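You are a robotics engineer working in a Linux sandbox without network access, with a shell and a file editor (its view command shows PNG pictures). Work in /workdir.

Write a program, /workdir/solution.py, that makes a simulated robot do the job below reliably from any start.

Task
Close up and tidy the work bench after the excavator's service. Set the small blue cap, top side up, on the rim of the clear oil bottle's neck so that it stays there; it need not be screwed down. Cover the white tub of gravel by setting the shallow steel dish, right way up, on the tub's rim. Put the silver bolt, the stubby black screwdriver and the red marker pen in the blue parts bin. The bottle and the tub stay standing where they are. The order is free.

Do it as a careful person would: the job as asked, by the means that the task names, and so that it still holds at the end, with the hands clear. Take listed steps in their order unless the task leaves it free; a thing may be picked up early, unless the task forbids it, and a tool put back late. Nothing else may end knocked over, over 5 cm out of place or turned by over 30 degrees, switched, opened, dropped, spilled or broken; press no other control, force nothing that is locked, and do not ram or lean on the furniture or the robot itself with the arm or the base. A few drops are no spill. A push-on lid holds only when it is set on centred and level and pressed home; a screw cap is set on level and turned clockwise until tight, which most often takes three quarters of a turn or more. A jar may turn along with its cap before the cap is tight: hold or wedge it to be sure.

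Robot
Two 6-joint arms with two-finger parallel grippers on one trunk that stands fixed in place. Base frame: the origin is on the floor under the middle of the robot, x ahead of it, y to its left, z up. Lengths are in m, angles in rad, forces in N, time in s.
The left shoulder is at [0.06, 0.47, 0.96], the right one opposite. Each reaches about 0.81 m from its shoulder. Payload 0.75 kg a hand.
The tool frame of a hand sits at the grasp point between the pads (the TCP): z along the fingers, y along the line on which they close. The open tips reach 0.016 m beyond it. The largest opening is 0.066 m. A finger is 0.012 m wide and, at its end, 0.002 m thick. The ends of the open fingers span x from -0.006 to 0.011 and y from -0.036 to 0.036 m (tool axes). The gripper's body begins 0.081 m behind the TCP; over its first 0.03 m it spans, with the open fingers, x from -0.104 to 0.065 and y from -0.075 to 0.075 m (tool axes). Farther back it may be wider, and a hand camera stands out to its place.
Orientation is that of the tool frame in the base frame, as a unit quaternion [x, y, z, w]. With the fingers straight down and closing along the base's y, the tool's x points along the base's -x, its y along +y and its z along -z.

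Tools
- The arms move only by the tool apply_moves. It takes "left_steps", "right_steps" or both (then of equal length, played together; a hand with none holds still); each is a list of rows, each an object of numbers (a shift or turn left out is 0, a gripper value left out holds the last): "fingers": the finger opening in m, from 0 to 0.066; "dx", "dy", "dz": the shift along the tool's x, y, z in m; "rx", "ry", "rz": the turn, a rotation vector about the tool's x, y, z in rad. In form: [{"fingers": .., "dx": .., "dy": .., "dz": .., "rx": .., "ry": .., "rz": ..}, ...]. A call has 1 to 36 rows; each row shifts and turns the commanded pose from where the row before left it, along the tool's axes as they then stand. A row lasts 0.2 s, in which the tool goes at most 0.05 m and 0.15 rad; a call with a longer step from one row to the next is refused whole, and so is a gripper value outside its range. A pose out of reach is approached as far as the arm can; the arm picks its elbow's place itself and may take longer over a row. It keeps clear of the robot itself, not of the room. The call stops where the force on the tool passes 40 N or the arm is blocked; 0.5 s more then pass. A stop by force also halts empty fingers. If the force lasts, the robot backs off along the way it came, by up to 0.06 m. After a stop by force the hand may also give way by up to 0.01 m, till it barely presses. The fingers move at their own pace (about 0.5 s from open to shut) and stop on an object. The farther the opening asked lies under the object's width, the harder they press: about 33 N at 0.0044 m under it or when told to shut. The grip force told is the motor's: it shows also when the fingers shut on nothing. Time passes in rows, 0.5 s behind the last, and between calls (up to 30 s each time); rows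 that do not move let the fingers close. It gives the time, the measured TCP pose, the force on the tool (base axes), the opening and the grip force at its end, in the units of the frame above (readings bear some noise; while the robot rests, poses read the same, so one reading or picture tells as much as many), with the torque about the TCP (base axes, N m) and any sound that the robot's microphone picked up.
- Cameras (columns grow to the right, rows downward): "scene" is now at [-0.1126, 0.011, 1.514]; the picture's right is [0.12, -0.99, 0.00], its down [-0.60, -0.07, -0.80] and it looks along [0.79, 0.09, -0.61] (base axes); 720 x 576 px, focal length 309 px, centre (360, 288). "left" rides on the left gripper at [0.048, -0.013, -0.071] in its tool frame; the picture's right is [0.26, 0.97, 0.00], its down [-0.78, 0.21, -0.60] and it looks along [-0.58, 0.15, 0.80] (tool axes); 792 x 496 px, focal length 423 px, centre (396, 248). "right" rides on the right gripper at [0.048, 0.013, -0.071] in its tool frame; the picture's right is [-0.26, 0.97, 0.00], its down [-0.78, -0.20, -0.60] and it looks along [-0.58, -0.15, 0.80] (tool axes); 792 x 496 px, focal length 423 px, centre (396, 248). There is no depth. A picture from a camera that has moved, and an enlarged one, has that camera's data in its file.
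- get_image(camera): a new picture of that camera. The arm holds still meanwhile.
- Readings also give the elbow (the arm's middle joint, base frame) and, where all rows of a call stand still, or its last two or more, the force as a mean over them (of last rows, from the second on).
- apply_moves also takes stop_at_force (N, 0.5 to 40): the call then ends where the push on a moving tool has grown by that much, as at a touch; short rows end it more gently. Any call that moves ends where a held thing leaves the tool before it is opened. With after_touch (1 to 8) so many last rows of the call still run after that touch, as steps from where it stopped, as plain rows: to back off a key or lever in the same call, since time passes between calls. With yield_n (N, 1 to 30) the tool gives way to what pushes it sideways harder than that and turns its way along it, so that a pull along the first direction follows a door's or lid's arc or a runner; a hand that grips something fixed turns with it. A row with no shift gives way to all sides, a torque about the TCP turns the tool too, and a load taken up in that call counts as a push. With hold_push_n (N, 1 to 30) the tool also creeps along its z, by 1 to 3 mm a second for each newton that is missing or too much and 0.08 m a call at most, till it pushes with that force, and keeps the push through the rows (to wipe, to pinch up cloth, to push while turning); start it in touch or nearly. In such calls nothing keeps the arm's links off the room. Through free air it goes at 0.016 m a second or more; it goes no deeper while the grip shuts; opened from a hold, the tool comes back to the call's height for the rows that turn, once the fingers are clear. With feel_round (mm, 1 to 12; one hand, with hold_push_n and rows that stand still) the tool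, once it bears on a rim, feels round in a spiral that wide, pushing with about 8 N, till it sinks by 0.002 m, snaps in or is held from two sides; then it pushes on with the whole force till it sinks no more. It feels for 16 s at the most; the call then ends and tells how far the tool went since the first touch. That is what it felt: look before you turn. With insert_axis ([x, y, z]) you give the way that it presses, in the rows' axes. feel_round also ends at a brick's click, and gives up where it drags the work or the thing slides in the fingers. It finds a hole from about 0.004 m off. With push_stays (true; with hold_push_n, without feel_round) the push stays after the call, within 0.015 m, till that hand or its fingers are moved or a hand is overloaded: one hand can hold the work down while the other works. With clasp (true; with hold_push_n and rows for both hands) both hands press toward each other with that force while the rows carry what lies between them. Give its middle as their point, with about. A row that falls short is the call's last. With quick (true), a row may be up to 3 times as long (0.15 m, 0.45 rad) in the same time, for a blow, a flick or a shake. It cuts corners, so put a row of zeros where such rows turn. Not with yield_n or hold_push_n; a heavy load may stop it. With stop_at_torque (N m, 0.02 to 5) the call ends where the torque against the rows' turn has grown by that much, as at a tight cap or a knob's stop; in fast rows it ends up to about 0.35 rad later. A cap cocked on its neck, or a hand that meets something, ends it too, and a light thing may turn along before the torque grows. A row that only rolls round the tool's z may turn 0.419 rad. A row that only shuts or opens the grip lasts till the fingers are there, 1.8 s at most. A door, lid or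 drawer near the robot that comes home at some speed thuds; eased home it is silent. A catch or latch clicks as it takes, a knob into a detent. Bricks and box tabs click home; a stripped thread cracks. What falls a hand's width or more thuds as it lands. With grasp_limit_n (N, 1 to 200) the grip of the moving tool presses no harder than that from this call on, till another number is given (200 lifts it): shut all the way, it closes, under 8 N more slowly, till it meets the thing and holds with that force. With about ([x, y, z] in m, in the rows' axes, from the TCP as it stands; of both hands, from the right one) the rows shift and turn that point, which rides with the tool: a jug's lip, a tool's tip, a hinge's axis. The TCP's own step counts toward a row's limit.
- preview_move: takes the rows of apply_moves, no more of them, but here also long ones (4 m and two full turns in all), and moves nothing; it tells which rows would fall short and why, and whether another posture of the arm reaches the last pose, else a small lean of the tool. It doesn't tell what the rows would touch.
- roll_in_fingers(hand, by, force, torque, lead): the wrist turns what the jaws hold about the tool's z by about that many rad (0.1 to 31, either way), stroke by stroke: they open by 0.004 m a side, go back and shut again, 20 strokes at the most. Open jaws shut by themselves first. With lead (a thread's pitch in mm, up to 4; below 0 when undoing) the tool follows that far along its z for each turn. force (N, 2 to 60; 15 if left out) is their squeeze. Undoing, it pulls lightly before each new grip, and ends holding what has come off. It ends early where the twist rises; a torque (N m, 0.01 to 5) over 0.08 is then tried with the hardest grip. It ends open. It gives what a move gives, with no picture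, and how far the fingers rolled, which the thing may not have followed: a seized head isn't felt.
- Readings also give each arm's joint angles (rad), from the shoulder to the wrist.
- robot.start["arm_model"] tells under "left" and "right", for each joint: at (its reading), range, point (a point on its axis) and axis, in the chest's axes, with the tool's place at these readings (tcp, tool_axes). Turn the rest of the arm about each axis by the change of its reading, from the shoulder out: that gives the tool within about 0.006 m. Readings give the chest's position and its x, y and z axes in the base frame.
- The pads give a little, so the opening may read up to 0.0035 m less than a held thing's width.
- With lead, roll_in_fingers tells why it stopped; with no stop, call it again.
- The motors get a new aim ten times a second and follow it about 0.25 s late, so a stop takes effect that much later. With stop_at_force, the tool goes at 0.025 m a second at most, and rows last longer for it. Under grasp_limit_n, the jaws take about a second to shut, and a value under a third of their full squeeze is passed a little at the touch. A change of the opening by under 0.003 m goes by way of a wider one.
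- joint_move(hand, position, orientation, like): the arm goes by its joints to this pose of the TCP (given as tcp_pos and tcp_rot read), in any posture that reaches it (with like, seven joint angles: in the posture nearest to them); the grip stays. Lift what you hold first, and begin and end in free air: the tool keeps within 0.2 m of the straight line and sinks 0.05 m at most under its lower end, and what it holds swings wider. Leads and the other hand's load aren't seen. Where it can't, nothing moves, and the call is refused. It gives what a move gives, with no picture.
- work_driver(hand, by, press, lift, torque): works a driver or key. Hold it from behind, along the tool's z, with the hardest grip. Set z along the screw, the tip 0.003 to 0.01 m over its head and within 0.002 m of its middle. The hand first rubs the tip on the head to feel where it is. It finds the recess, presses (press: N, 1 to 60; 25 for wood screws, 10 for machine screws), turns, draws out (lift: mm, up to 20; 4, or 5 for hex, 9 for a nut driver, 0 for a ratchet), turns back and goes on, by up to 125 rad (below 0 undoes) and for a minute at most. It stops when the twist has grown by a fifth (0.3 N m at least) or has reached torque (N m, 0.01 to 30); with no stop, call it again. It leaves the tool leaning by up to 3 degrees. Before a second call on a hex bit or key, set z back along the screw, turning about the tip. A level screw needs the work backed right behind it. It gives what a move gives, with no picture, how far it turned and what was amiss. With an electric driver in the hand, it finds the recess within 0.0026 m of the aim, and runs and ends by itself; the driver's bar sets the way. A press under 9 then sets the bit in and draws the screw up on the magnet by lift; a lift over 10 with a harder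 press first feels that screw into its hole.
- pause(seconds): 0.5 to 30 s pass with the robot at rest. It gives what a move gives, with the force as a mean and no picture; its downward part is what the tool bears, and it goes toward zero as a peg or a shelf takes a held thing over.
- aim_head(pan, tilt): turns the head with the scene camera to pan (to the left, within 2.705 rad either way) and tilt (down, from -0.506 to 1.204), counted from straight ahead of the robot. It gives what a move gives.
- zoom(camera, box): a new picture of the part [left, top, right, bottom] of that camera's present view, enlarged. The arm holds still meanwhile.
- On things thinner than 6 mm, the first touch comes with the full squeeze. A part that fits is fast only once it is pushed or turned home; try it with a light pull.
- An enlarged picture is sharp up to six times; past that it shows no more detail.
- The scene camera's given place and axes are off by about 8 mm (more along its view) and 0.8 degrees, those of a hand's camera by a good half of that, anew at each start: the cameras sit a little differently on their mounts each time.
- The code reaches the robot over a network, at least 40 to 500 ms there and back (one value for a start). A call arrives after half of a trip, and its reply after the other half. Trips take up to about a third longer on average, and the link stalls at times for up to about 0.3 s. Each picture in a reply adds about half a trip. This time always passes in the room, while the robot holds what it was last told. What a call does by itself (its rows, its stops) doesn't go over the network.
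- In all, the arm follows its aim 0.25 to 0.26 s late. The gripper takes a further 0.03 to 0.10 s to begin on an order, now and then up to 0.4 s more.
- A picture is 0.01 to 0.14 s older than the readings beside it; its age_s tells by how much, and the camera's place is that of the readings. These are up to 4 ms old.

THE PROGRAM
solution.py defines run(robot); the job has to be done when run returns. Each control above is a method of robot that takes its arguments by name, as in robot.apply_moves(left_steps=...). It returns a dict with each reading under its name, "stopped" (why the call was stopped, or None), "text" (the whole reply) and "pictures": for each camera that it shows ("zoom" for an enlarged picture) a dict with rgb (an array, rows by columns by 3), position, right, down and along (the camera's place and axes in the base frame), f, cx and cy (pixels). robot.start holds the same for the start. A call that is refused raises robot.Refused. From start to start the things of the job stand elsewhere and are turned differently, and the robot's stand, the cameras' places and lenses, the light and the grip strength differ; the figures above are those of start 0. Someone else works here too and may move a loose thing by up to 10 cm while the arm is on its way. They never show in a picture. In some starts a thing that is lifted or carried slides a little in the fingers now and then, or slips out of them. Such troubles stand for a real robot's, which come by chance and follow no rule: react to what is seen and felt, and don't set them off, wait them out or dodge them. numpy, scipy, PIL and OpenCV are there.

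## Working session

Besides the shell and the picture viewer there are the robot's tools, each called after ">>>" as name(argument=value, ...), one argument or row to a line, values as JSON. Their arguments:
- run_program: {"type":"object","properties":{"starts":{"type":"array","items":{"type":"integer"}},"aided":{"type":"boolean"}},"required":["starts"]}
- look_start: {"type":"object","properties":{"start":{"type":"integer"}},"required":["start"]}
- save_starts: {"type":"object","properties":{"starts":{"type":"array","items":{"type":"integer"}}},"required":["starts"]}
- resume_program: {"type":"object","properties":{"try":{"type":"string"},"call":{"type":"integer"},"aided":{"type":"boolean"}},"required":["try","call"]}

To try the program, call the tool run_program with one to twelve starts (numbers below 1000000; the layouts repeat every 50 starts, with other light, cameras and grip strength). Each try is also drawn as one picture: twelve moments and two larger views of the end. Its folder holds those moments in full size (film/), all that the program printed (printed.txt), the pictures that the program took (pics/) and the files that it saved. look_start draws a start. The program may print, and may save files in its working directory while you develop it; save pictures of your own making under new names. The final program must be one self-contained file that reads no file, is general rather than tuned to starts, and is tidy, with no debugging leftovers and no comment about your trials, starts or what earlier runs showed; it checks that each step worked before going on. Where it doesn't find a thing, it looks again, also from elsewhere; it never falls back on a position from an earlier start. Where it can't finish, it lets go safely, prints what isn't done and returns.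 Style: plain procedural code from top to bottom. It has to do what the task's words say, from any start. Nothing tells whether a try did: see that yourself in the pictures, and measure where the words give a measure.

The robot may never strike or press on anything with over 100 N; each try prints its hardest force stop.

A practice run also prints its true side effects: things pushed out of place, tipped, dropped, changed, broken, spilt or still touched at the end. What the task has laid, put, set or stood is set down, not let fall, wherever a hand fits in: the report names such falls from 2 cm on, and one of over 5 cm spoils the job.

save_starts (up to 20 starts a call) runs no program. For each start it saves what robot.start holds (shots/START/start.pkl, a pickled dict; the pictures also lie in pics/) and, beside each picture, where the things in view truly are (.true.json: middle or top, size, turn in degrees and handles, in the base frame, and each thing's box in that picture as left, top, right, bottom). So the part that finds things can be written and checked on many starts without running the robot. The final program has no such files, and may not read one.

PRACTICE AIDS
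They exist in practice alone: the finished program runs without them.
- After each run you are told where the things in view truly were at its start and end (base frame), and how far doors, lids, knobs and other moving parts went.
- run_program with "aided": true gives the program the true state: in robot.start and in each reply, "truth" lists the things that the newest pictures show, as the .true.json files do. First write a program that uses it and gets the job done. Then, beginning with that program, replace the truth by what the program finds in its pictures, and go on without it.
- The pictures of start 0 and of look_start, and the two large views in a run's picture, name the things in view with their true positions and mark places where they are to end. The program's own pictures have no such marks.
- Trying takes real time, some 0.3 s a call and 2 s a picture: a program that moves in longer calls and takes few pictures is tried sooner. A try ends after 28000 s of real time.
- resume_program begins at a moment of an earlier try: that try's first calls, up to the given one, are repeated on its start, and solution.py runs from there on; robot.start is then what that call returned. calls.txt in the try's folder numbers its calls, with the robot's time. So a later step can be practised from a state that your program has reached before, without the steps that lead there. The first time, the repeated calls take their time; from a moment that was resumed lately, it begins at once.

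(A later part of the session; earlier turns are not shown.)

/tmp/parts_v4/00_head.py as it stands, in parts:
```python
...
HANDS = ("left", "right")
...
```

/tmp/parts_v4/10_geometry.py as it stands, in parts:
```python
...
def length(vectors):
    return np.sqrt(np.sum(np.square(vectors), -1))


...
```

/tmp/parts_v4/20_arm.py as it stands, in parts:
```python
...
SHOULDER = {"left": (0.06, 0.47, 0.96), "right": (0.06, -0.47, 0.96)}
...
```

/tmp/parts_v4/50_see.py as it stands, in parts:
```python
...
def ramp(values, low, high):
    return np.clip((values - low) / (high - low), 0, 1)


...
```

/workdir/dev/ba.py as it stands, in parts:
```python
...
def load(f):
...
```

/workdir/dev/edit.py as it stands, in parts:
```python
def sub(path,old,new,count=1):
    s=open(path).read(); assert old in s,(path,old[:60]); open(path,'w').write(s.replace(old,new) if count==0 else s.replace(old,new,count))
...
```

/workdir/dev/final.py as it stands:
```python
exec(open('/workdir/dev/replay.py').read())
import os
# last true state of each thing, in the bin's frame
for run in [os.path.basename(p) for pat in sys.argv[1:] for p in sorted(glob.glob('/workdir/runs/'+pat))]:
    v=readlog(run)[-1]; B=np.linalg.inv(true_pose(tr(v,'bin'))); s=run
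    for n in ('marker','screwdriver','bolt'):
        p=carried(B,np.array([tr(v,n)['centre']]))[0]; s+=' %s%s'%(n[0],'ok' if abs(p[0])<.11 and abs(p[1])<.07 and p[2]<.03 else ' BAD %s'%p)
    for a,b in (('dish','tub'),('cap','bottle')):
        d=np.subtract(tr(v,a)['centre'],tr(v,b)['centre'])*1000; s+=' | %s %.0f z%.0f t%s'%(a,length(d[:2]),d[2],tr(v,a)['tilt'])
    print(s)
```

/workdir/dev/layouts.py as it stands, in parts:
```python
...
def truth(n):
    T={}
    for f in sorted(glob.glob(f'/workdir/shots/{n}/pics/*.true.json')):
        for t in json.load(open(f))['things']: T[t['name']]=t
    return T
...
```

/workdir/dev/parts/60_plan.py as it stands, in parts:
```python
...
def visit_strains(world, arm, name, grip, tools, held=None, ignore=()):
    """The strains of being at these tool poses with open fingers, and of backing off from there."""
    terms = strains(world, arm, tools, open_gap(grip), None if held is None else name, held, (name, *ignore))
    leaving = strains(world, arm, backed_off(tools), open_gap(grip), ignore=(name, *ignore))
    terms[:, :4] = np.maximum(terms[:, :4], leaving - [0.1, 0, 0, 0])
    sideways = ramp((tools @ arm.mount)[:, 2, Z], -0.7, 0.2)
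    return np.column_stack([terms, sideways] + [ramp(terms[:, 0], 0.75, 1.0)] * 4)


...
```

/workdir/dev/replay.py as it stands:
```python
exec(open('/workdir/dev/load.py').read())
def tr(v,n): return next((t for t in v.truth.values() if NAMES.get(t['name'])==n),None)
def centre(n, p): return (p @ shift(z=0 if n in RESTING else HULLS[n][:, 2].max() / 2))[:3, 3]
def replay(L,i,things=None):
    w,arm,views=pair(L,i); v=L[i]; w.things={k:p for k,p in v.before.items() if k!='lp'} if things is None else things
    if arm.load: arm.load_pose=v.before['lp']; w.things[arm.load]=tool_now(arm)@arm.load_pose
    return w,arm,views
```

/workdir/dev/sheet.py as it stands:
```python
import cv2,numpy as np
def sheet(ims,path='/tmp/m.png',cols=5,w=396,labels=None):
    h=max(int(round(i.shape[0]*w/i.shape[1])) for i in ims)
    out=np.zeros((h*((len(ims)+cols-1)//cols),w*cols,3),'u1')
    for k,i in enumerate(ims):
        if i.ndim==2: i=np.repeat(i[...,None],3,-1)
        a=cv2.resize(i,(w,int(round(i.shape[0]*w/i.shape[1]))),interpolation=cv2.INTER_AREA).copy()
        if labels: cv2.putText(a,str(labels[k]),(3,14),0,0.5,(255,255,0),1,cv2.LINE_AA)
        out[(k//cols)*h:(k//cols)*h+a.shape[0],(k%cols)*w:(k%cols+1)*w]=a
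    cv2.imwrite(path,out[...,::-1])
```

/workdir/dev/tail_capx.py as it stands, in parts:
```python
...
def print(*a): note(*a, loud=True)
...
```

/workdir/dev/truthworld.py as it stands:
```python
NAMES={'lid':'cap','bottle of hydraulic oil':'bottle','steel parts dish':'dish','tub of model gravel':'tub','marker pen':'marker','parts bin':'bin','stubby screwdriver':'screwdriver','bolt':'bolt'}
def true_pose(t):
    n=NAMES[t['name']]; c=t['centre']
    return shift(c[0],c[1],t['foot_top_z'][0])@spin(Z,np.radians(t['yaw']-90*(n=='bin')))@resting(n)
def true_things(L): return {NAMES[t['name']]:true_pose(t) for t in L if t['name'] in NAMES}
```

View /workdir/shots/2/pics/000_scene.png

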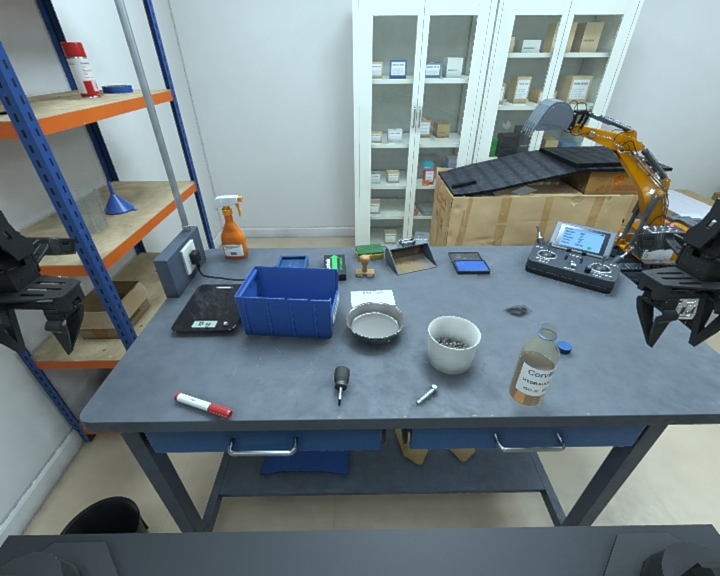

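```bash
cd /workdir/dev; cat /tmp/plan_b0.txt; cat layouts.py; python - <<'E'
exec(open('/workdir/dev/load.py').read())
from layouts import truth
for n in (2,19,33,36,38):
    T=true_things(truth(n).values()); print(n)
    for k,p in T.items(): print('   ',k,p[:3,3],'yaw %.0f'%np.degrees(np.arctan2(p[1,0],p[0,0])), 'dl %.3f dr %.3f'%tuple(length(p[:2,3]-SHOULDER[h][:2]) for h in HANDS))
E
```

```text
 2 | mark l17.9g0> l14.5g0 f12 | scre l 5.6g0 f 8 | bolt l23.3g0 f32 | dish r 0.7g0 | cap r 0.0g0 184s
 6 | mark l 2.8g0 f 9 | scre l 0.5g0 f 2 | bolt l 0.9g0 f 3 | dish l 0.9g0 | cap r 0.0g0 19s
11 | mark l 2.5g0 f11 | scre l 1.4g0 f 4 | bolt l 3.0g0 f12 | dish r 1.0g0 | cap r 0.0g0 15s
19 | mark l 2.4g0 f 4 | scre l 1.6g0 f 4 | bolt l14.0g1> l 0.6g0 f 2 | dish l 1.1g0 | cap r 0.3g0 114s
21 | mark l 3.1g0 f 3 | scre l 1.1g0 f 5 | bolt l 3.2g0 f 6 | dish l 2.6g0 | cap r 0.0g0 19s
23 | mark l 2.9g0 f 9 | scre l 0.9g0 f 4 | bolt l 1.7g0 f 5 | dish l 3.4g0 | cap r 0.2g0 17s
import json,glob,sys,numpy as np,cv2
sys.path.insert(0,'/workdir/dev')
from sheet import sheet
def truth(n):
    T={}
    for f in sorted(glob.glob(f'/workdir/shots/{n}/pics/*.true.json')):
        for t in json.load(open(f))['things']: T[t['name']]=t
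    return T
if __name__=='__main__':
  ims=[]
  for n in range(40):
    T=truth(n); im=np.full((170,390,3),70,'u1'); S=280
    def P(p): return (int((0.68-p[1])*S),int((0.85-p[0])*S))
    for k,t in T.items():
        c=np.array(t['centre'])
        col={'lid':(0,200,255),'bottle of hydraulic oil':(230,200,90),'steel parts dish':(170,170,170),'tub of model gravel':(255,255,255),'marker pen':(255,0,0),'parts bin':(40,80,255),'stubby screwdriver':(0,0,0),'bolt':(0,255,0)}.get(k)
        if col is None: continue
        if abs(t['size'][0]-t['size'][1])<0.005: cv2.circle(im,P(c),int(t['size'][0]/2*S),col,-1)
        else:
            a=np.radians(t['yaw']); u=np.array([np.cos(a),np.sin(a)]); v=np.array([-u[1],u[0]])
            cv2.fillPoly(im,[np.array([P(c[:2]+i*u*t['size'][0]/2+j*v*t['size'][1]/2) for i,j in((1,1),(1,-1),(-1,-1),(-1,1))])],col)
            if k=='parts bin': cv2.circle(im,P(c[:2]-v*0.1),5,(255,255,255),-1)
    im[-1]=0; im[:,-1]=0
    ims.append(im)
  sheet(ims,cols=5,w=390,labels=list(range(40)))
2
    cap [ 0.54 -0.5   0.9 ] yaw -90 dl 1.082 dr 0.481
    bottle [ 0.405 -0.352  0.9  ] yaw -82 dl 0.891 dr 0.365
    dish [ 0.62 -0.04  0.9 ] yaw -90 dl 0.757 dr 0.706
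    tub [ 0.515 -0.214  0.9  ] yaw 100 dl 0.822 dr 0.522
    marker [0.381 0.328 0.909] yaw -110 dl 0.351 dr 0.860
    bin [0.67 0.18 0.9 ] yaw -95 dl 0.675 dr 0.891
    screwdriver [0.423 0.043 0.913] yaw 178 dl 0.560 dr 0.628
    bolt [ 0.401 -0.139  0.907] yaw 128 dl 0.698 dr 0.475
19
    cap [ 0.54 -0.4   0.9 ] yaw -90 dl 0.994 dr 0.485
    bottle [ 0.576 -0.252  0.9  ] yaw -12 dl 0.887 dr 0.560
    dish [0.646 0.05  0.9  ] yaw -92 dl 0.721 dr 0.783
    tub [0.45 0.   0.9 ] yaw 95 dl 0.611 dr 0.611
    marker [0.526 0.554 0.909] yaw 150 dl 0.474 dr 1.125
    bin [0.534 0.281 0.9  ] yaw -168 dl 0.510 dr 0.888
    screwdriver [0.394 0.12  0.913] yaw 165 dl 0.484 dr 0.678
    bolt [0.507 0.15  0.907] yaw 163 dl 0.550 dr 0.764
33
    cap [ 0.54 -0.4   0.9 ] yaw -90 dl 0.994 dr 0.485
    bottle [ 0.495 -0.218  0.9  ] yaw 172 dl 0.814 dr 0.503
    dish [0.62 0.06 0.9 ] yaw -90 dl 0.694 dr 0.771
    tub [ 0.54 -0.1   0.9 ] yaw -90 dl 0.745 dr 0.606
    marker [0.489 0.442 0.909] yaw -124 dl 0.430 dr 1.008
    bin [0.624 0.252 0.9  ] yaw 1 dl 0.605 dr 0.916
    screwdriver [0.482 0.1   0.913] yaw -112 dl 0.561 dr 0.709
    bolt [ 0.438 -0.067  0.907] yaw -136 dl 0.657 dr 0.553
36
    cap [ 0.59 -0.4   0.9 ] yaw -90 dl 1.019 dr 0.535
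    bottle [ 0.511 -0.216  0.9  ] yaw 168 dl 0.821 dr 0.518
    dish [0.67 0.06 0.9 ] yaw -90 dl 0.735 dr 0.808
    tub [ 0.487 -0.08   0.9  ] yaw -155 dl 0.696 dr 0.578
    marker [0.569 0.519 0.909] yaw 171 dl 0.511 dr 1.112
    bin [0.639 0.315 0.9  ] yaw -1 dl 0.599 dr 0.975
    screwdriver [0.427 0.151 0.913] yaw -118 dl 0.486 dr 0.721
    bolt [0.511 0.101 0.907] yaw -52 dl 0.583 dr 0.728
38
    cap [ 0.59 -0.35  0.9 ] yaw -90 dl 0.976 dr 0.543
    bottle [ 0.676 -0.28   0.9  ] yaw -9 dl 0.971 dr 0.645
    dish [0.67 0.11 0.9 ] yaw -90 dl 0.708 dr 0.842
    tub [ 0.497 -0.117  0.9  ] yaw -102 dl 0.732 dr 0.562
    marker [0.539 0.505 0.909] yaw -5 dl 0.480 dr 1.086
    bin [0.674 0.333 0.9  ] yaw 22 dl 0.629 dr 1.011
    screwdriver [0.45  0.284 0.913] yaw -64 dl 0.432 dr 0.849
    bolt [0.52  0.082 0.907] yaw 21 dl 0.602 dr 0.719
```

```bash
cd /workdir/dev; cat /tmp/plan_b0.txt | tail -2; python - <<'E'
from edit import *
sub('parts/60_plan.py','''    return np.column_stack([terms, sideways] + [ramp(terms[:, 0], 0.75, 1.0)] * 4)''','''    stretched = ramp(terms[:, 0], 0.75, 1.0) * (name == "dish")
    return np.column_stack([terms, sideways] + [stretched] * 4)''',1)
E
./build.sh log; cat rng.sh
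```

```text
23 | mark l 2.9g0 f 9 | scre l 0.9g0 f 4 | bolt l 1.7g0 f 5 | dish l 3.4g0 | cap r 0.2g0 17s
33 | mark l 5.0g0 f 6 | scre l 4.0g0> l 1.8g0 f 5 | bolt l 6.9g2 f 8 | dish l 3.0g0> r 0.1g0 | cap r 0.1g0 106s
1538 ../solution.py
#!/bin/bash
# rng.sh run fromcall tocall [width]
sed 's/  */ /g; s/\[ /[/g; s/ \]/]/g; s/ c=[0-9]*//; s/ t=[0-9]*//; s/stopped in row.*passed its limit/LIMIT/; s/(the readings.*//' /workdir/runs/$1/notes.txt | awk -F'[][]' -v a=$2 -v b=$3 '$2+0>=a && $2+0<=b' | cut -c1-${4:-200}
```

>>> run_program(
  starts=[52,67,69,71,78,79,80,84,85,86,87,88],
  aided=true,
)

```text
start 52: the program ran to its end; ended at 914 s after 346 calls; force stops 0; side effects: none; picture: runs/027_start52/film.png
truly, at the start (base frame, m): lid middle [0.54, -0.5, 0.908], turned -90.0 degrees; bottle of hydraulic oil middle [0.405, -0.352, 0.994], turned -82.0 degrees; steel parts dish middle [0.62, -0.04, 0.921], turned -90.0 degrees; tub of model gravel middle [0.515, -0.214, 0.943], turned 100.0 degrees; marker pen middle [0.381, 0.328, 0.909], turned -110.0 degrees; parts bin middle [0.67, 0.18, 0.962], turned -5.0 degrees; stubby screwdriver middle [0.423, 0.043, 0.916], turned 178.0 degrees; bolt middle [0.401, -0.139, 0.909], turned 128.0 degrees; kitchen scale tare button middle [0.634, 0.355, 0.919], slid to -0.0 (shut 0.0, open 0.002)
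truly, at the end (base frame, m): lid middle [0.405, -0.352, 1.086], turned 21.0 degrees; bottle of hydraulic oil middle [0.405, -0.352, 0.994], turned -82.0 degrees; steel parts dish middle [0.517, -0.212, 0.996], turned -136.0 degrees; tub of model gravel middle [0.515, -0.214, 0.943], turned 100.0 degrees; parts bin middle [0.681, 0.175, 0.962], turned -1.0 degrees; right bench drawer middle [0.518, -0.37, 0.789], slid to 0.0 (shut 0.0, open 0.34)
truly, parts that move: kitchen scale tare button slides from 0 (shut) to 2 (open) mm: -0 at the start, -0 to -0 on the way, -0 at the end; right bench drawer slides from 0 (shut) to 340 (open) mm: 0 at the start, 0 to 0 on the way, 0 at the end; left bench drawer slides from 0 (shut) to 340 (open) mm: 0 at the start, 0 to 0 on the way, 0 at the end; charger start key slides from 0 (shut) to 2 (open) mm: -0 at the start, -0 to -0 on the way, -0 at the end; degreaser spray trigger turns from 0 (shut) to 20 (open) degrees: -0 at the start, -0 to -0 on the way, -0 at the end; transmitter power switch slides from -12 (shut) to 0 (open) mm: -0 at the start, -0 to -0 on the way, -0 at the end
[90 t=226 c=171] Setback: the right arm was stopped: stopped in row 12 (right hand): the held thing left the tool; the commanded pose is now the measured one.
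[200 t=509 c=351] Setback: the marker cannot be set down there with this grip.
[203 t=516 c=354] Setback: the marker cannot be set down there with this grip.
[346 t=912 c=911] end: real 2857 views 146

start 67: the program ran to its end; ended at 519 s after 252 calls; force stops 0; side effects: none; picture: runs/027_start67/film.png
truly, at the start (base frame, m): lid middle [0.54, -0.45, 0.908], turned -90.0 degrees; bottle of hydraulic oil middle [0.58, -0.314, 0.994], turned -116.0 degrees; steel parts dish middle [0.607, -0.01, 0.921], turned -79.0 degrees; tub of model gravel middle [0.533, -0.187, 0.943], turned 170.0 degrees; marker pen middle [0.412, 0.393, 0.909], turned 106.0 degrees; parts bin middle [0.626, 0.239, 0.962], turned -76.0 degrees; stubby screwdriver middle [0.381, 0.054, 0.916], turned -83.0 degrees; bolt middle [0.374, -0.138, 0.909], turned -102.0 degrees; kitchen scale tare button middle [0.634, 0.405, 0.919], slid to -0.0 (shut 0.0, open 0.002)
truly, at the end (base frame, m): lid middle [0.58, -0.314, 1.086], turned -117.0 degrees; bottle of hydraulic oil middle [0.58, -0.314, 0.994], turned -116.0 degrees; steel parts dish middle [0.534, -0.188, 0.996], turned -46.0 degrees; tub of model gravel middle [0.533, -0.187, 0.943], turned 170.0 degrees; marker pen middle [0.591, 0.232, 0.913], turned 89.0 degrees; parts bin middle [0.626, 0.239, 0.962], turned -76.0 degrees; stubby screwdriver middle [0.643, 0.241, 0.92], turned 90.0 degrees
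truly, parts that move: kitchen scale tare button slides from 0 (shut) to 2 (open) mm: -0 at the start, -0 to -0 on the way, -0 at the end; left bench drawer slides from 0 (shut) to 340 (open) mm: 0 at the start, 0 to 0 on the way, 0 at the end; right bench drawer slides from 0 (shut) to 340 (open) mm: 0 at the start, 0 to 0 on the way, 0 at the end; charger start key slides from 0 (shut) to 2 (open) mm: -0 at the start, -0 to -0 on the way, -0 at the end; right stick sideways turns from 0 (shut) to 25 (open) degrees: -0 at the start, -0 to -0 on the way, -0 at the end; oil flow dial turns from -120 (shut) to 120 (open) degrees: 0 at the start, 0 to 0 on the way, 0 at the end; transmitter power switch slides from -12 (shut) to 0 (open) mm: -0 at the start, -0 to -0 on the way, -0 at the end; right stick turns from 0 (shut) to 25 (open) degrees: 0 at the start, 0 to 0 on the way, 0 at the end
[252 t=517 c=136] end: real 1259 views 109

start 69: the program ran to its end; ended at 560 s after 238 calls; force stops 0; side effects: none; picture: runs/027_start69/film.png
truly, at the start (base frame, m): lid middle [0.54, -0.4, 0.908], turned -90.0 degrees; bottle of hydraulic oil middle [0.576, -0.252, 0.994], turned -12.0 degrees; steel parts dish middle [0.646, 0.05, 0.921], turned -92.0 degrees; tub of model gravel middle [0.45, 0.0, 0.943], turned 95.0 degrees; marker pen middle [0.526, 0.554, 0.909], turned 150.0 degrees; parts bin middle [0.534, 0.281, 0.962], turned -78.0 degrees; stubby screwdriver middle [0.394, 0.12, 0.916], turned 165.0 degrees; bolt middle [0.507, 0.15, 0.909], turned 163.0 degrees; kitchen scale tare button middle [0.634, 0.455, 0.919], slid to -0.0 (shut 0.0, open 0.002)
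truly, at the end (base frame, m): lid middle [0.576, -0.252, 1.086], turned -151.0 degrees; bottle of hydraulic oil middle [0.576, -0.252, 0.994], turned -12.0 degrees; steel parts dish middle [0.453, 0.001, 0.996], turned -105.0 degrees; tub of model gravel middle [0.45, -0.001, 0.943], turned 95.0 degrees; marker pen middle [0.515, 0.28, 0.913], turned -97.0 degrees; parts bin middle [0.534, 0.281, 0.962], turned -78.0 degrees; stubby screwdriver middle [0.592, 0.285, 0.92], turned 86.0 degrees; bolt middle [0.507, 0.15, 0.909], turned 163.0 degrees
truly, parts that move: kitchen scale tare button slides from 0 (shut) to 2 (open) mm: -0 at the start, -0 to -0 on the way, -0 at the end; left bench drawer slides from 0 (shut) to 340 (open) mm: 0 at the start, 0 to 0 on the way, 0 at the end; charger start key slides from 0 (shut) to 2 (open) mm: -0 at the start, -0 to -0 on the way, -0 at the end; right bench drawer slides from 0 (shut) to 340 (open) mm: 0 at the start, 0 to 0 on the way, 0 at the end; oil flow dial turns from -120 (shut) to 120 (open) degrees: 0 at the start, 0 to 0 on the way, 0 at the end; transmitter power switch slides from -12 (shut) to 0 (open) mm: -0 at the start, -0 to -0 on the way, -0 at the end; right stick turns from 0 (shut) to 25 (open) degrees: 0 at the start, 0 to 0 on the way, 0 at the end; right stick sideways turns from 0 (shut) to 25 (open) degrees: -0 at the start, -0 to -0 on the way, -0 at the end
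[86 t=194 c=65] Setback: the left arm was stopped: stopped in row 11 (left hand): the held thing left the tool; the commanded pose is now the measured one.
[238 t=558 c=581] Not done: the bolt is not in the bin.
[238 t=558 c=581] end: real 1872 views 97

start 71: the program ran to its end; ended at 382 s after 195 calls; force stops 0; side effects: none; picture: runs/027_start71/film.png
truly, at the start (base frame, m): lid middle [0.54, -0.4, 0.908], turned -90.0 degrees; bottle of hydraulic oil middle [0.504, -0.307, 0.994], turned 34.0 degrees; steel parts dish middle [0.62, 0.06, 0.921], turned -90.0 degrees; tub of model gravel middle [0.422, -0.161, 0.943], turned -34.0 degrees; marker pen middle [0.446, 0.43, 0.909], turned 75.0 degrees; parts bin middle [0.57, 0.247, 0.962], turned 100.0 degrees; stubby screwdriver middle [0.393, 0.191, 0.916], turned -70.0 degrees; bolt middle [0.41, -0.014, 0.909], turned 19.0 degrees; kitchen scale tare button middle [0.634, 0.455, 0.919], slid to -0.0 (shut 0.0, open 0.002)
truly, at the end (base frame, m): lid middle [0.504, -0.307, 1.086], turned -154.0 degrees; bottle of hydraulic oil middle [0.504, -0.307, 0.994], turned 34.0 degrees; steel parts dish middle [0.422, -0.163, 0.996], turned -139.0 degrees; tub of model gravel middle [0.422, -0.161, 0.943], turned -34.0 degrees; parts bin middle [0.57, 0.247, 0.962], turned 100.0 degrees; stubby screwdriver middle [0.607, 0.248, 0.92], turned -80.0 degrees
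truly, parts that move: kitchen scale tare button slides from 0 (shut) to 2 (open) mm: -0 at the start, -0 to -0 on the way, -0 at the end; left bench drawer slides from 0 (shut) to 340 (open) mm: 0 at the start, 0 to 0 on the way, 0 at the end; charger start key slides from 0 (shut) to 2 (open) mm: -0 at the start, -0 to -0 on the way, -0 at the end; right bench drawer slides from 0 (shut) to 340 (open) mm: 0 at the start, 0 to 0 on the way, 0 at the end; oil flow dial turns from -120 (shut) to 120 (open) degrees: 0 at the start, 0 to 0 on the way, 0 at the end; transmitter power switch slides from -12 (shut) to 0 (open) mm: -0 at the start, -0 to -0 on the way, -0 at the end; right stick turns from 0 (shut) to 25 (open) degrees: 0 at the start, 0 to 0 on the way, 0 at the end; right stick sideways turns from 0 (shut) to 25 (open) degrees: -0 at the start, -0 to -0 on the way, -0 at the end
[195 t=381 c=101] end: real 958 views 88

start 78: the program ran to its end; ended at 712 s after 338 calls; force stops 0; side effects: none; picture: runs/027_start78/film.png
truly, at the start (base frame, m): lid middle [0.59, -0.4, 0.908], turned -90.0 degrees; bottle of hydraulic oil middle [0.522, -0.261, 0.994], turned 150.0 degrees; steel parts dish middle [0.65, 0.067, 0.921], turned -70.0 degrees; tub of model gravel middle [0.576, -0.13, 0.943], turned 81.0 degrees; marker pen middle [0.587, 0.486, 0.909], turned -81.0 degrees; parts bin middle [0.626, 0.273, 0.962], turned 84.0 degrees; stubby screwdriver middle [0.51, 0.101, 0.916], turned -109.0 degrees; bolt middle [0.462, -0.051, 0.909], turned 7.0 degrees
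truly, at the end (base frame, m): lid middle [0.522, -0.261, 1.086], turned -111.0 degrees; bottle of hydraulic oil middle [0.522, -0.261, 0.994], turned 150.0 degrees; steel parts dish middle [0.578, -0.132, 0.996], turned -115.0 degrees; tub of model gravel middle [0.576, -0.13, 0.943], turned 81.0 degrees; marker pen middle [0.653, 0.26, 0.912], turned 49.0 degrees; parts bin middle [0.626, 0.273, 0.962], turned 84.0 degrees
truly, parts that move: kitchen scale tare button slides from 0 (shut) to 2 (open) mm: -0 at the start, -0 to -0 on the way, -0 at the end; left bench drawer slides from 0 (shut) to 340 (open) mm: 0 at the start, 0 to 0 on the way, 0 at the end; right bench drawer slides from 0 (shut) to 340 (open) mm: 0 at the start, 0 to 0 on the way, 0 at the end; charger start key slides from 0 (shut) to 2 (open) mm: -0 at the start, -0 to -0 on the way, -0 at the end; oil flow dial turns from -120 (shut) to 120 (open) degrees: 0 at the start, 0 to 0 on the way, 0 at the end; right stick turns from 0 (shut) to 25 (open) degrees: 0 at the start, 0 to 0 on the way, 0 at the end; right stick sideways turns from 0 (shut) to 25 (open) degrees: -0 at the start, -0 to -0 on the way, -0 at the end; right track lever turns from 0 (shut) to 25 (open) degrees: 0 at the start, 0 to 0 on the way, 0 at the end
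[91 t=189 c=57] Setback: the left arm was stopped: stopped in row 9 (left hand): the held thing left the tool; the commanded pose is now the measured one.
[132 t=280 c=132] Setback: the bolt is not between the fingers.
[140 t=326 c=202] Setback: the bolt has to be gripped in another way.
[338 t=712 c=443] end: real 2002 views 145

start 79: the program ran to its end; ended at 510 s after 225 calls; force stops 0; side effects: none; picture: runs/027_start79/film.png
truly, at the start (base frame, m): lid middle [0.54, -0.4, 0.908], turned -90.0 degrees; bottle of hydraulic oil middle [0.447, -0.356, 0.994], turned 113.0 degrees; steel parts dish middle [0.62, 0.06, 0.921], turned -90.0 degrees; tub of model gravel middle [0.594, -0.213, 0.943], turned 115.0 degrees; marker pen middle [0.456, 0.46, 0.909], turned -67.0 degrees; parts bin middle [0.604, 0.263, 0.962], turned -100.0 degrees; stubby screwdriver middle [0.385, 0.152, 0.916], turned 178.0 degrees; bolt middle [0.412, 0.014, 0.909], turned 59.0 degrees; kitchen scale tare button middle [0.634, 0.455, 0.919], slid to -0.0 (shut 0.0, open 0.002)
truly, at the end (base frame, m): lid middle [0.447, -0.356, 1.086], turned 74.0 degrees; bottle of hydraulic oil middle [0.447, -0.356, 0.994], turned 113.0 degrees; steel parts dish middle [0.597, -0.214, 0.996], turned -126.0 degrees; tub of model gravel middle [0.594, -0.213, 0.943], turned 115.0 degrees; marker pen middle [0.583, 0.265, 0.913], turned 102.0 degrees; parts bin middle [0.604, 0.263, 0.962], turned -100.0 degrees; stubby screwdriver middle [0.645, 0.263, 0.92], turned -101.0 degrees
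truly, parts that move: kitchen scale tare button slides from 0 (shut) to 2 (open) mm: -0 at the start, -0 to -0 on the way, -0 at the end; left bench drawer slides from 0 (shut) to 340 (open) mm: 0 at the start, 0 to 0 on the way, 0 at the end; right bench drawer slides from 0 (shut) to 340 (open) mm: 0 at the start, 0 to 0 on the way, 0 at the end; charger start key slides from 0 (shut) to 2 (open) mm: -0 at the start, -0 to -0 on the way, -0 at the end; oil flow dial turns from -120 (shut) to 120 (open) degrees: 0 at the start, 0 to 0 on the way, 0 at the end; transmitter power switch slides from -12 (shut) to 0 (open) mm: -0 at the start, -0 to -0 on the way, -0 at the end; right stick turns from 0 (shut) to 25 (open) degrees: 0 at the start, 0 to 0 on the way, 0 at the end; right stick sideways turns from 0 (shut) to 25 (open) degrees: -0 at the start, -0 to -0 on the way, -0 at the end
[225 t=506 c=126] end: real 1262 views 102

start 80: the program ran to its end; ended at 586 s after 281 calls; force stops 0; side effects: none; picture: runs/027_start80/film.png
truly, at the start (base frame, m): lid middle [0.54, -0.35, 0.908], turned -90.0 degrees; bottle of hydraulic oil middle [0.45, -0.316, 0.994], turned 3.0 degrees; steel parts dish middle [0.618, 0.119, 0.921], turned 169.0 degrees; tub of model gravel middle [0.554, -0.156, 0.943], turned -153.0 degrees; marker pen middle [0.461, 0.521, 0.909], turned 175.0 degrees; parts bin middle [0.587, 0.328, 0.962], turned 90.0 degrees; stubby screwdriver middle [0.446, 0.177, 0.916], turned -179.0 degrees; bolt middle [0.416, 0.102, 0.909], turned -52.0 degrees; kitchen scale tare button middle [0.634, 0.505, 0.919], slid to -0.0 (shut 0.0, open 0.002); left bench drawer middle [0.518, 0.365, 0.789], slid to 0.0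 (shut 0.0, open 0.34)
truly, at the end (base frame, m): lid middle [0.45, -0.316, 1.086], turned 107.0 degrees; bottle of hydraulic oil middle [0.45, -0.316, 0.994], turned 2.0 degrees; steel parts dish middle [0.556, -0.157, 0.996], turned 106.0 degrees; tub of model gravel middle [0.554, -0.156, 0.943], turned -153.0 degrees; parts bin middle [0.586, 0.328, 0.962], turned 90.0 degrees; stubby screwdriver middle [0.652, 0.322, 0.92], turned 98.0 degrees; left bench drawer middle [0.518, 0.365, 0.789], slid to 0.0 (shut 0.0, open 0.34)
truly, parts that move: kitchen scale tare button slides from 0 (shut) to 2 (open) mm: -0 at the start, -0 to -0 on the way, -0 at the end; left bench drawer slides from 0 (shut) to 340 (open) mm: 0 at the start, 0 to 0 on the way, 0 at the end; right bench drawer slides from 0 (shut) to 340 (open) mm: 0 at the start, 0 to 0 on the way, 0 at the end; oil flow dial turns from -120 (shut) to 120 (open) degrees: 0 at the start, 0 to 0 on the way, 0 at the end; charger start key slides from 0 (shut) to 2 (open) mm: -0 at the start, -0 to -0 on the way, -0 at the end; right stick sideways turns from 0 (shut) to 25 (open) degrees: -0 at the start, -0 to -0 on the way, -0 at the end; left stick sideways turns from 0 (shut) to 25 (open) degrees: -0 at the start, -0 to -0 on the way, -0 at the end; transmitter power switch slides from -12 (shut) to 0 (open) mm: -0 at the start, -0 to -0 on the way, -0 at the end
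[227 t=462 c=146] Setback: the cap did not stay where it was put.
[238 t=499 c=149] Setback: the cap is not between the fingers.
[281 t=584 c=160] end: real 1457 views 120

start 84: the program ran to its end; ended at 483 s after 243 calls; force stops 0; side effects: none; picture: runs/027_start84/film.png
truly, at the start (base frame, m): lid middle [0.49, -0.35, 0.908], turned -90.0 degrees; bottle of hydraulic oil middle [0.346, -0.19, 0.994], turned -163.0 degrees; steel parts dish middle [0.566, -0.019, 0.921], turned 156.0 degrees; tub of model gravel middle [0.374, -0.038, 0.943], turned 32.0 degrees; marker pen middle [0.412, 0.491, 0.909], turned -148.0 degrees; parts bin middle [0.538, 0.323, 0.962], turned 95.0 degrees; stubby screwdriver middle [0.359, 0.143, 0.916], turned -116.0 degrees; bolt middle [0.39, 0.07, 0.909], turned 0.0 degrees
truly, at the end (base frame, m): lid middle [0.346, -0.19, 1.086], turned -137.0 degrees; bottle of hydraulic oil middle [0.346, -0.19, 0.994], turned -163.0 degrees; steel parts dish middle [0.379, -0.037, 0.996], turned 114.0 degrees; tub of model gravel middle [0.374, -0.038, 0.943], turned 32.0 degrees; marker pen middle [0.538, 0.324, 0.913], turned 96.0 degrees; parts bin middle [0.538, 0.323, 0.962], turned 95.0 degrees; stubby screwdriver middle [0.588, 0.332, 0.92], turned -96.0 degrees; bolt middle [0.502, 0.294, 0.912], turned -86.0 degrees; left bench drawer middle [0.468, 0.365, 0.789], slid to 0.0 (shut 0.0, open 0.34)
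truly, parts that move: kitchen scale tare button slides from 0 (shut) to 2 (open) mm: -0 at the start, -0 to -0 on the way, -0 at the end; left bench drawer slides from 0 (shut) to 340 (open) mm: 0 at the start, 0 to 0 on the way, 0 at the end; charger start key slides from 0 (shut) to 2 (open) mm: -0 at the start, -0 to -0 on the way, -0 at the end; right bench drawer slides from 0 (shut) to 340 (open) mm: 0 at the start, 0 to 0 on the way, 0 at the end; oil flow dial turns from -120 (shut) to 120 (open) degrees: 0 at the start, 0 to 0 on the way, 0 at the end; transmitter power switch slides from -12 (shut) to 0 (open) mm: -0 at the start, -0 to -0 on the way, -0 at the end; right stick turns from 0 (shut) to 25 (open) degrees: 0 at the start, 0 to 0 on the way, 0 at the end; right stick sideways turns from 0 (shut) to 25 (open) degrees: -0 at the start, -0 to -0 on the way, -0 at the end
[113 t=236 c=68] Setback: the left arm was stopped: stopped in row 14 (left hand): the held thing left the tool; the commanded pose is now the measured one.
[243 t=482 c=115] end: real 1158 views 104

start 85: the program ran to its end; ended at 402 s after 201 calls; force stops 0; side effects: none; picture: runs/027_start85/film.png
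truly, at the start (base frame, m): lid middle [0.49, -0.45, 0.908], turned -90.0 degrees; bottle of hydraulic oil middle [0.56, -0.308, 0.994], turned 166.0 degrees; steel parts dish middle [0.57, 0.01, 0.921], turned -90.0 degrees; tub of model gravel middle [0.535, -0.163, 0.943], turned -160.0 degrees; marker pen middle [0.51, 0.412, 0.909], turned 105.0 degrees; parts bin middle [0.425, 0.254, 0.962], turned 91.0 degrees; stubby screwdriver middle [0.424, 0.047, 0.916], turned 119.0 degrees; bolt middle [0.338, -0.07, 0.909], turned -30.0 degrees; kitchen scale tare button middle [0.584, 0.405, 0.919], slid to -0.0 (shut 0.0, open 0.002); right bench drawer middle [0.468, -0.32, 0.789], slid to 0.0 (shut 0.0, open 0.34); kitchen scale middle [0.67, 0.46, 0.909], turned -90.0 degrees
truly, at the end (base frame, m): lid middle [0.56, -0.308, 1.086], turned 156.0 degrees; bottle of hydraulic oil middle [0.56, -0.308, 0.994], turned 166.0 degrees; steel parts dish middle [0.535, -0.164, 0.996], turned -97.0 degrees; tub of model gravel middle [0.535, -0.163, 0.943], turned -160.0 degrees; marker pen middle [0.418, 0.255, 0.913], turned -88.0 degrees; parts bin middle [0.425, 0.254, 0.962], turned 91.0 degrees; stubby screwdriver middle [0.474, 0.249, 0.92], turned 99.0 degrees; bolt middle [0.365, 0.226, 0.911], turned -107.0 degrees; right bench drawer middle [0.468, -0.32, 0.789], slid to 0.0 (shut 0.0, open 0.34)
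truly, parts that move: kitchen scale tare button slides from 0 (shut) to 2 (open) mm: -0 at the start, -0 to -0 on the way, -0 at the end; right bench drawer slides from 0 (shut) to 340 (open) mm: 0 at the start, 0 to 0 on the way, 0 at the end; left bench drawer slides from 0 (shut) to 340 (open) mm: 0 at the start, 0 to 0 on the way, 0 at the end; charger start key slides from 0 (shut) to 2 (open) mm: -0 at the start, -0 to -0 on the way, -0 at the end; oil flow dial turns from -120 (shut) to 120 (open) degrees: 0 at the start, 0 to 0 on the way, 0 at the end; right stick turns from 0 (shut) to 25 (open) degrees: 0 at the start, 0 to 0 on the way, 0 at the end; right stick sideways turns from 0 (shut) to 25 (open) degrees: -0 at the start, -0 to -0 on the way, -0 at the end; right track lever turns from 0 (shut) to 25 (open) degrees: 0 at the start, 0 to 0 on the way, 0 at the end
[201 t=400 c=117] end: real 1058 views 90

start 86: the program ran to its end; ended at 435 s after 197 calls; force stops 0; side effects: none; picture: runs/027_start86/film.png
truly, at the start (base frame, m): lid middle [0.59, -0.4, 0.908], turned -90.0 degrees; bottle of hydraulic oil middle [0.511, -0.216, 0.994], turned 168.0 degrees; steel parts dish middle [0.67, 0.06, 0.921], turned -90.0 degrees; tub of model gravel middle [0.487, -0.08, 0.943], turned -155.0 degrees; marker pen middle [0.569, 0.519, 0.909], turned 171.0 degrees; parts bin middle [0.639, 0.315, 0.962], turned 89.0 degrees; stubby screwdriver middle [0.427, 0.151, 0.916], turned -118.0 degrees; bolt middle [0.511, 0.101, 0.909], turned -52.0 degrees
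truly, at the end (base frame, m): lid middle [0.511, -0.216, 1.086], turned -139.0 degrees; bottle of hydraulic oil middle [0.511, -0.216, 0.994], turned 168.0 degrees; steel parts dish middle [0.489, -0.079, 0.996], turned -106.0 degrees; tub of model gravel middle [0.487, -0.08, 0.943], turned -155.0 degrees; parts bin middle [0.639, 0.315, 0.962], turned 89.0 degrees; stubby screwdriver middle [0.679, 0.31, 0.92], turned -106.0 degrees
truly, parts that move: kitchen scale tare button slides from 0 (shut) to 2 (open) mm: -0 at the start, -0 to -0 on the way, -0 at the end; left bench drawer slides from 0 (shut) to 340 (open) mm: 0 at the start, 0 to 0 on the way, 0 at the end; right bench drawer slides from 0 (shut) to 340 (open) mm: 0 at the start, 0 to 0 on the way, 0 at the end; charger start key slides from 0 (shut) to 2 (open) mm: -0 at the start, -0 to -0 on the way, -0 at the end; oil flow dial turns from -120 (shut) to 120 (open) degrees: 0 at the start, 0 to 0 on the way, 0 at the end; right stick turns from 0 (shut) to 25 (open) degrees: 0 at the start, 0 to 0 on the way, 0 at the end; right stick sideways turns from 0 (shut) to 25 (open) degrees: -0 at the start, -0 to -0 on the way, -0 at the end; right track lever turns from 0 (shut) to 25 (open) degrees: 0 at the start, 0 to 0 on the way, 0 at the end
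[197 t=433 c=164] end: real 1157 views 88

start 87: the program ran to its end; ended at 446 s after 201 calls; force stops 0; side effects: none; picture: runs/027_start87/film.png
truly, at the start (base frame, m): lid middle [0.54, -0.5, 0.908], turned -90.0 degrees; bottle of hydraulic oil middle [0.459, -0.496, 0.994], turned 58.0 degrees; steel parts dish middle [0.62, -0.04, 0.921], turned -90.0 degrees; tub of model gravel middle [0.41, -0.221, 0.943], turned -119.0 degrees; marker pen middle [0.495, 0.35, 0.909], turned 20.0 degrees; parts bin middle [0.517, 0.215, 0.962], turned 96.0 degrees; stubby screwdriver middle [0.506, -0.04, 0.916], turned 88.0 degrees; bolt middle [0.48, 0.034, 0.909], turned 176.0 degrees; kitchen scale tare button middle [0.634, 0.355, 0.919], slid to -0.0 (shut 0.0, open 0.002)
truly, at the end (base frame, m): lid middle [0.459, -0.496, 1.086], turned -152.0 degrees; bottle of hydraulic oil middle [0.459, -0.496, 0.994], turned 58.0 degrees; steel parts dish middle [0.411, -0.222, 0.996], turned -99.0 degrees; tub of model gravel middle [0.41, -0.221, 0.943], turned -119.0 degrees; marker pen middle [0.54, 0.219, 0.914], turned 126.0 degrees; parts bin middle [0.517, 0.215, 0.962], turned 96.0 degrees; stubby screwdriver middle [0.501, 0.203, 0.92], turned 97.0 degrees; bolt middle [0.428, 0.236, 0.91], turned 77.0 degrees; right bench drawer middle [0.518, -0.37, 0.789], slid to 0.0 (shut 0.0, open 0.34)
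truly, parts that move: kitchen scale tare button slides from 0 (shut) to 2 (open) mm: -0 at the start, -0 to -0 on the way, -0 at the end; right bench drawer slides from 0 (shut) to 340 (open) mm: 0 at the start, 0 to 0 on the way, 0 at the end; left bench drawer slides from 0 (shut) to 340 (open) mm: 0 at the start, 0 to 0 on the way, 0 at the end; charger start key slides from 0 (shut) to 2 (open) mm: -0 at the start, -0 to -0 on the way, -0 at the end; oil flow dial turns from -120 (shut) to 120 (open) degrees: 0 at the start, 0 to 0 on the way, 0 at the end; right stick sideways turns from 0 (shut) to 25 (open) degrees: -0 at the start, -0 to -0 on the way, -0 at the end; transmitter power switch slides from -12 (shut) to 0 (open) mm: -0 at the start, -0 to -0 on the way, -0 at the end; right stick turns from 0 (shut) to 25 (open) degrees: 0 at the start, 0 to 0 on the way, 0 at the end
[201 t=443 c=113] end: real 1137 views 90

start 88: the program ran to its end; ended at 651 s after 283 calls; force stops 3, the hardest at 40 N; side effects: none; picture: runs/027_start88/film.png
truly, at the start (base frame, m): lid middle [0.59, -0.35, 0.908], turned -90.0 degrees; bottle of hydraulic oil middle [0.676, -0.28, 0.994], turned -9.0 degrees; steel parts dish middle [0.67, 0.11, 0.921], turned -90.0 degrees; tub of model gravel middle [0.497, -0.117, 0.943], turned -102.0 degrees; marker pen middle [0.539, 0.505, 0.909], turned -5.0 degrees; parts bin middle [0.674, 0.333, 0.962], turned 112.0 degrees; stubby screwdriver middle [0.45, 0.284, 0.916], turned -64.0 degrees; bolt middle [0.52, 0.082, 0.909], turned 21.0 degrees
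truly, at the end (base frame, m): lid middle [0.676, -0.28, 1.086], turned -34.0 degrees; bottle of hydraulic oil middle [0.676, -0.28, 0.994], turned -9.0 degrees; steel parts dish middle [0.498, -0.111, 0.996], turned 170.0 degrees; tub of model gravel middle [0.493, -0.109, 0.943], turned -99.0 degrees; marker pen middle [0.536, 0.492, 0.908], turned -4.0 degrees; parts bin middle [0.674, 0.333, 0.962], turned 112.0 degrees
truly, parts that move: kitchen scale tare button slides from 0 (shut) to 2 (open) mm: -0 at the start, -0 to -0 on the way, -0 at the end; left bench drawer slides from 0 (shut) to 340 (open) mm: 0 at the start, 0 to 0 on the way, 0 at the end; right bench drawer slides from 0 (shut) to 340 (open) mm: 0 at the start, 0 to 0 on the way, 0 at the end; charger start key slides from 0 (shut) to 2 (open) mm: -0 at the start, -0 to -0 on the way, -0 at the end; right stick sideways turns from 0 (shut) to 25 (open) degrees: -0 at the start, -0 to -0 on the way, -0 at the end; left stick sideways turns from 0 (shut) to 25 (open) degrees: -0 at the start, -0 to -0 on the way, -0 at the end; oil flow dial turns from -120 (shut) to 120 (open) degrees: 0 at the start, 0 to 0 on the way, 0 at the end; transmitter power switch slides from -12 (shut) to 0 (open) mm: -0 at the start, -0 to -0 on the way, -0 at the end
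[57 t=136 c=77] Setback: the marker is not in the fingers.
[166 t=405 c=194] Setback: the left arm was stopped: stopped in row 18 (left hand): the force on the tool passed its limit at 40 N (the readings are from after the stop); the commanded pose is now the measured one.
[167 t=407 c=194] Setback: the left arm was stopped: stopped in row 5 (left hand): the force on the tool passed its limit at 40 N (the readings are from after the stop); the commanded pose is now the measured one.
[170 t=412 c=195] Setback: the left arm was stopped: stopped in row 7 (left hand): the force on the tool passed its limit at 40 N (the readings are from after the stop); the commanded pose is now the measured one.
[283 t=649 c=235] Not done: the marker is not in the bin.
[283 t=649 c=235] end: real 1686 views 113
```

```bash
cd /workdir/dev; python final.py '027_*'; grep -h -E 'PLAN|stock|Setback' ../runs/027_start69/notes.txt | cut -c1-330; echo; ./rng.sh 027_start88 40 75 220; grep -h -E 'PLAN|stock|Setback' ../runs/027_start88/notes.txt | cut -c1-330
```

```text
027_start52 mok sok bok | dish 3 z53 t0 | cap 0 z92 t0
027_start67 mok sok bok | dish 1 z53 t0 | cap 0 z92 t0
027_start69 mok sok b BAD [0.054 0.123 0.009] | dish 4 z53 t0 | cap 0 z92 t0
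027_start71 mok sok bok | dish 2 z53 t0 | cap 0 z92 t0
027_start78 mok sok bok | dish 3 z53 t0 | cap 0 z92 t0
027_start79 mok sok bok | dish 3 z53 t0 | cap 0 z92 t0
027_start80 mok sok bok | dish 2 z53 t0 | cap 0 z92 t0
027_start84 mok sok bok | dish 5 z53 t0 | cap 0 z92 t0
027_start85 mok sok bok | dish 1 z53 t0 | cap 0 z92 t0
027_start86 mok sok bok | dish 2 z53 t0 | cap 0 z92 t0
027_start87 mok sok bok | dish 1 z53 t0 | cap 0 z92 t0
027_start88 m BAD [-0.068  0.199  0.008] sok bok | dish 5 z53 t0 | cap 0 z92 t0
[41 t=69 c=43] PLAN marker left bin g0 cost 2.05 worst 0.88 lean 5.00
[70 t=159 c=58] PLAN screwdriver left bin g0 cost 1.27 worst 0.70 lean 18.00
[86 t=194 c=65] Setback: the left arm was stopped: stopped in row 11 (left hand): the held thing left the tool; the commanded pose is now the measured one.
[115 t=237 c=70] stock set() {'marker': True, 'screwdriver': False, 'bolt': False, 'dish': False, 'cap': False}
[115 t=237 c=87] PLAN screwdriver left bin g1 cost 4.65 worst 0.77 lean 23.00
[143 t=312 c=170] PLAN bolt NONE [(np.float64(19.5), np.float64(1.31), 5), (np.float64(19.8), np.float64(1.3), 5), (np.float64(21.6), np.float64(1.31), 5), (np.float64(179.1), np.float64(4.75), 3), (np.float64(37.2), np.float64(1.65), 3), (np.float64(35.2), np.float64(1.63), 3), (np.float64(31.1), np.float64(1.65), 3), (np.float
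[143 t=312 c=176] PLAN dish left tub g0 cost 1.99 worst 0.76 lean 45.00
[173 t=384 c=261] PLAN bolt NONE [(np.float64(37.7), np.float64(1.87), 5), (np.float64(38.0), np.float64(1.87), 5), (np.float64(39.7), np.float64(1.87), 5), (np.float64(194.3), np.float64(4.22), 3), (np.float64(39.1), np.float64(1.59), 3), (np.float64(38.6), np.float64(1.59), 3), (np.float64(31.9), np.float64(1.59), 3), (np.floa
[173 t=384 c=263] PLAN cap right bottle g0 cost 0.29 worst 0.33 lean 33.00
[211 t=484 c=351] PLAN bolt NONE [(np.float64(37.8), np.float64(1.87), 5), (np.float64(38.4), np.float64(1.88), 5), (np.float64(39.9), np.float64(1.87), 5), (np.float64(195.8), np.float64(4.23), 3), (np.float64(37.9), np.float64(1.54), 3), (np.float64(38.9), np.float64(1.52), 3), (np.float64(32.1), np.float64(1.59), 3), (np.floa
[211 t=484 c=429] PLAN bolt NONE [(np.float64(37.7), np.float64(1.87), 5), (np.float64(37.8), np.float64(1.87), 5), (np.float64(39.7), np.float64(1.87), 5), (np.float64(194.4), np.float64(4.24), 3), (np.float64(38.9), np.float64(1.52), 3), (np.float64(39.5), np.float64(1.59), 3), (np.float64(32.2), np.float64(1.59), 3), (np.floa
[238 t=558 c=432] stock set() {'marker': True, 'screwdriver': True, 'bolt': False, 'dish': True, 'cap': True}
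[238 t=558 c=507] PLAN bolt NONE [(np.float64(38.4), np.float64(1.88), 5), (np.float64(38.7), np.float64(1.88), 5), (np.float64(39.7), np.float64(1.87), 5), (np.float64(199.9), np.float64(4.51), 3), (np.float64(39.1), np.float64(1.58), 3), (np.float64(37.3), np.float64(1.58), 3), (np.float64(31.9), np.float64(1.59), 3), (np.floa
[238 t=558 c=581] PLAN bolt NONE [(np.float64(38.7), np.float64(1.88), 5), (np.float64(38.7), np.float64(1.88), 5), (np.float64(39.7), np.float64(1.87), 5), (np.float64(194.4), np.float64(4.21), 3), (np.float64(36.2), np.float64(1.56), 3), (np.float64(38.7), np.float64(1.55), 3), (np.float64(32.0), np.float64(1.59), 3), (np.floa

[41] search bin 1.37/5.9 err [-0.3 -2.4 0.5] z 962 tilt 0
[41] search tub 2.99/7.0 err [-2.5 -4.1 -0.5] z 943 tilt 0
[41] search dish 0.84/6.3 err [-0.8 -3.5 0.] z 921 tilt 0
[41] search bottle 0.80/6.2 err [-2.7 -5.6 0.] z 994 tilt 0
[41] search cap 2.04/8.8 err [-4.2 -4.9 0.] z 908 tilt 0
[41] search marker 0.71/3.6 err [0.9 -1.1 0.] z 909 tilt 0
[41] search screwdriver 1.55/5.9 err [-0.3 -3. -3.] z 916 tilt 0
[41] search bolt 1.14/6.6 err [-1.6 -3.9 -1.7] z 909 tilt 0
[41] PLAN marker left bin g0 cost 5.64 worst 1.03 lean 11.00
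[42] fingers 29.0 -> 28.9
[46] look 15 tcp [493. 515. 1041.] gap 28.9 | marker 0.10/0.3 0.29/1.0 moved 0.0mm 0d err [0.9 -1.1 0.] z 909 tilt 0 
[49] settle [0.5 -0. -0.3]
[51] look 17 tcp [495. 515. 949.] gap 28.9 | marker 0.16/0.4 0.28/1.0 moved 0.0mm 0d err [0.9 -1.1 0.] z 909 tilt 0 
[51] settle [0.4 -0.1 -0.6]
[54] look 19 tcp [493. 512. 925.] gap 28.9 | marker 0.17/0.5 0.17/0.8 moved 0.3mm 0d err [0.7 -0.9 0.] z 909 tilt 0 
[55] settle [-0.2 0.3 -0.9]
[56] fingers 0.0 -> 15.4
[57] Setback: the marker is not in the fingers.
[58] fingers 29.0 -> 29.2
[41 t=75 c=73] PLAN marker left bin g0 cost 5.64 worst 1.03 lean 11.00
[57 t=136 c=77] Setback: the marker is not in the fingers.
[86 t=186 c=90] stock {'marker'} {'marker': False, 'screwdriver': False, 'bolt': False, 'dish': False, 'cap': False}
[86 t=186 c=92] PLAN screwdriver left bin g0 cost 2.51 worst 0.99 lean 15.00
[116 t=264 c=171] PLAN bolt left bin g0 cost 6.04 worst 1.02 lean 26.00
[145 t=353 c=188] PLAN dish left tub g0 cost 3.40 worst 0.92 lean 47.00
[166 t=405 c=194] Setback: the left arm was stopped: stopped in row 18 (left hand): the force on the tool passed its limit at 40 N (the readings are from after the stop); the commanded pose is now the measured one.
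[167 t=407 c=194] Setback: the left arm was stopped: stopped in row 5 (left hand): the force on the tool passed its limit at 40 N (the readings are from after the stop); the commanded pose is now the measured one.
[170 t=412 c=195] Setback: the left arm was stopped: stopped in row 7 (left hand): the force on the tool passed its limit at 40 N (the readings are from after the stop); the commanded pose is now the measured one.
[187 t=436 c=205] PLAN dish left tub g0 cost 1.57 worst 0.86 lean 46.00
[220 t=536 c=214] PLAN cap right bottle g0 cost 2.61 worst 0.96 lean 43.00
[283 t=649 c=235] stock {'marker'} {'marker': False, 'screwdriver': True, 'bolt': True, 'dish': True, 'cap': True}
```

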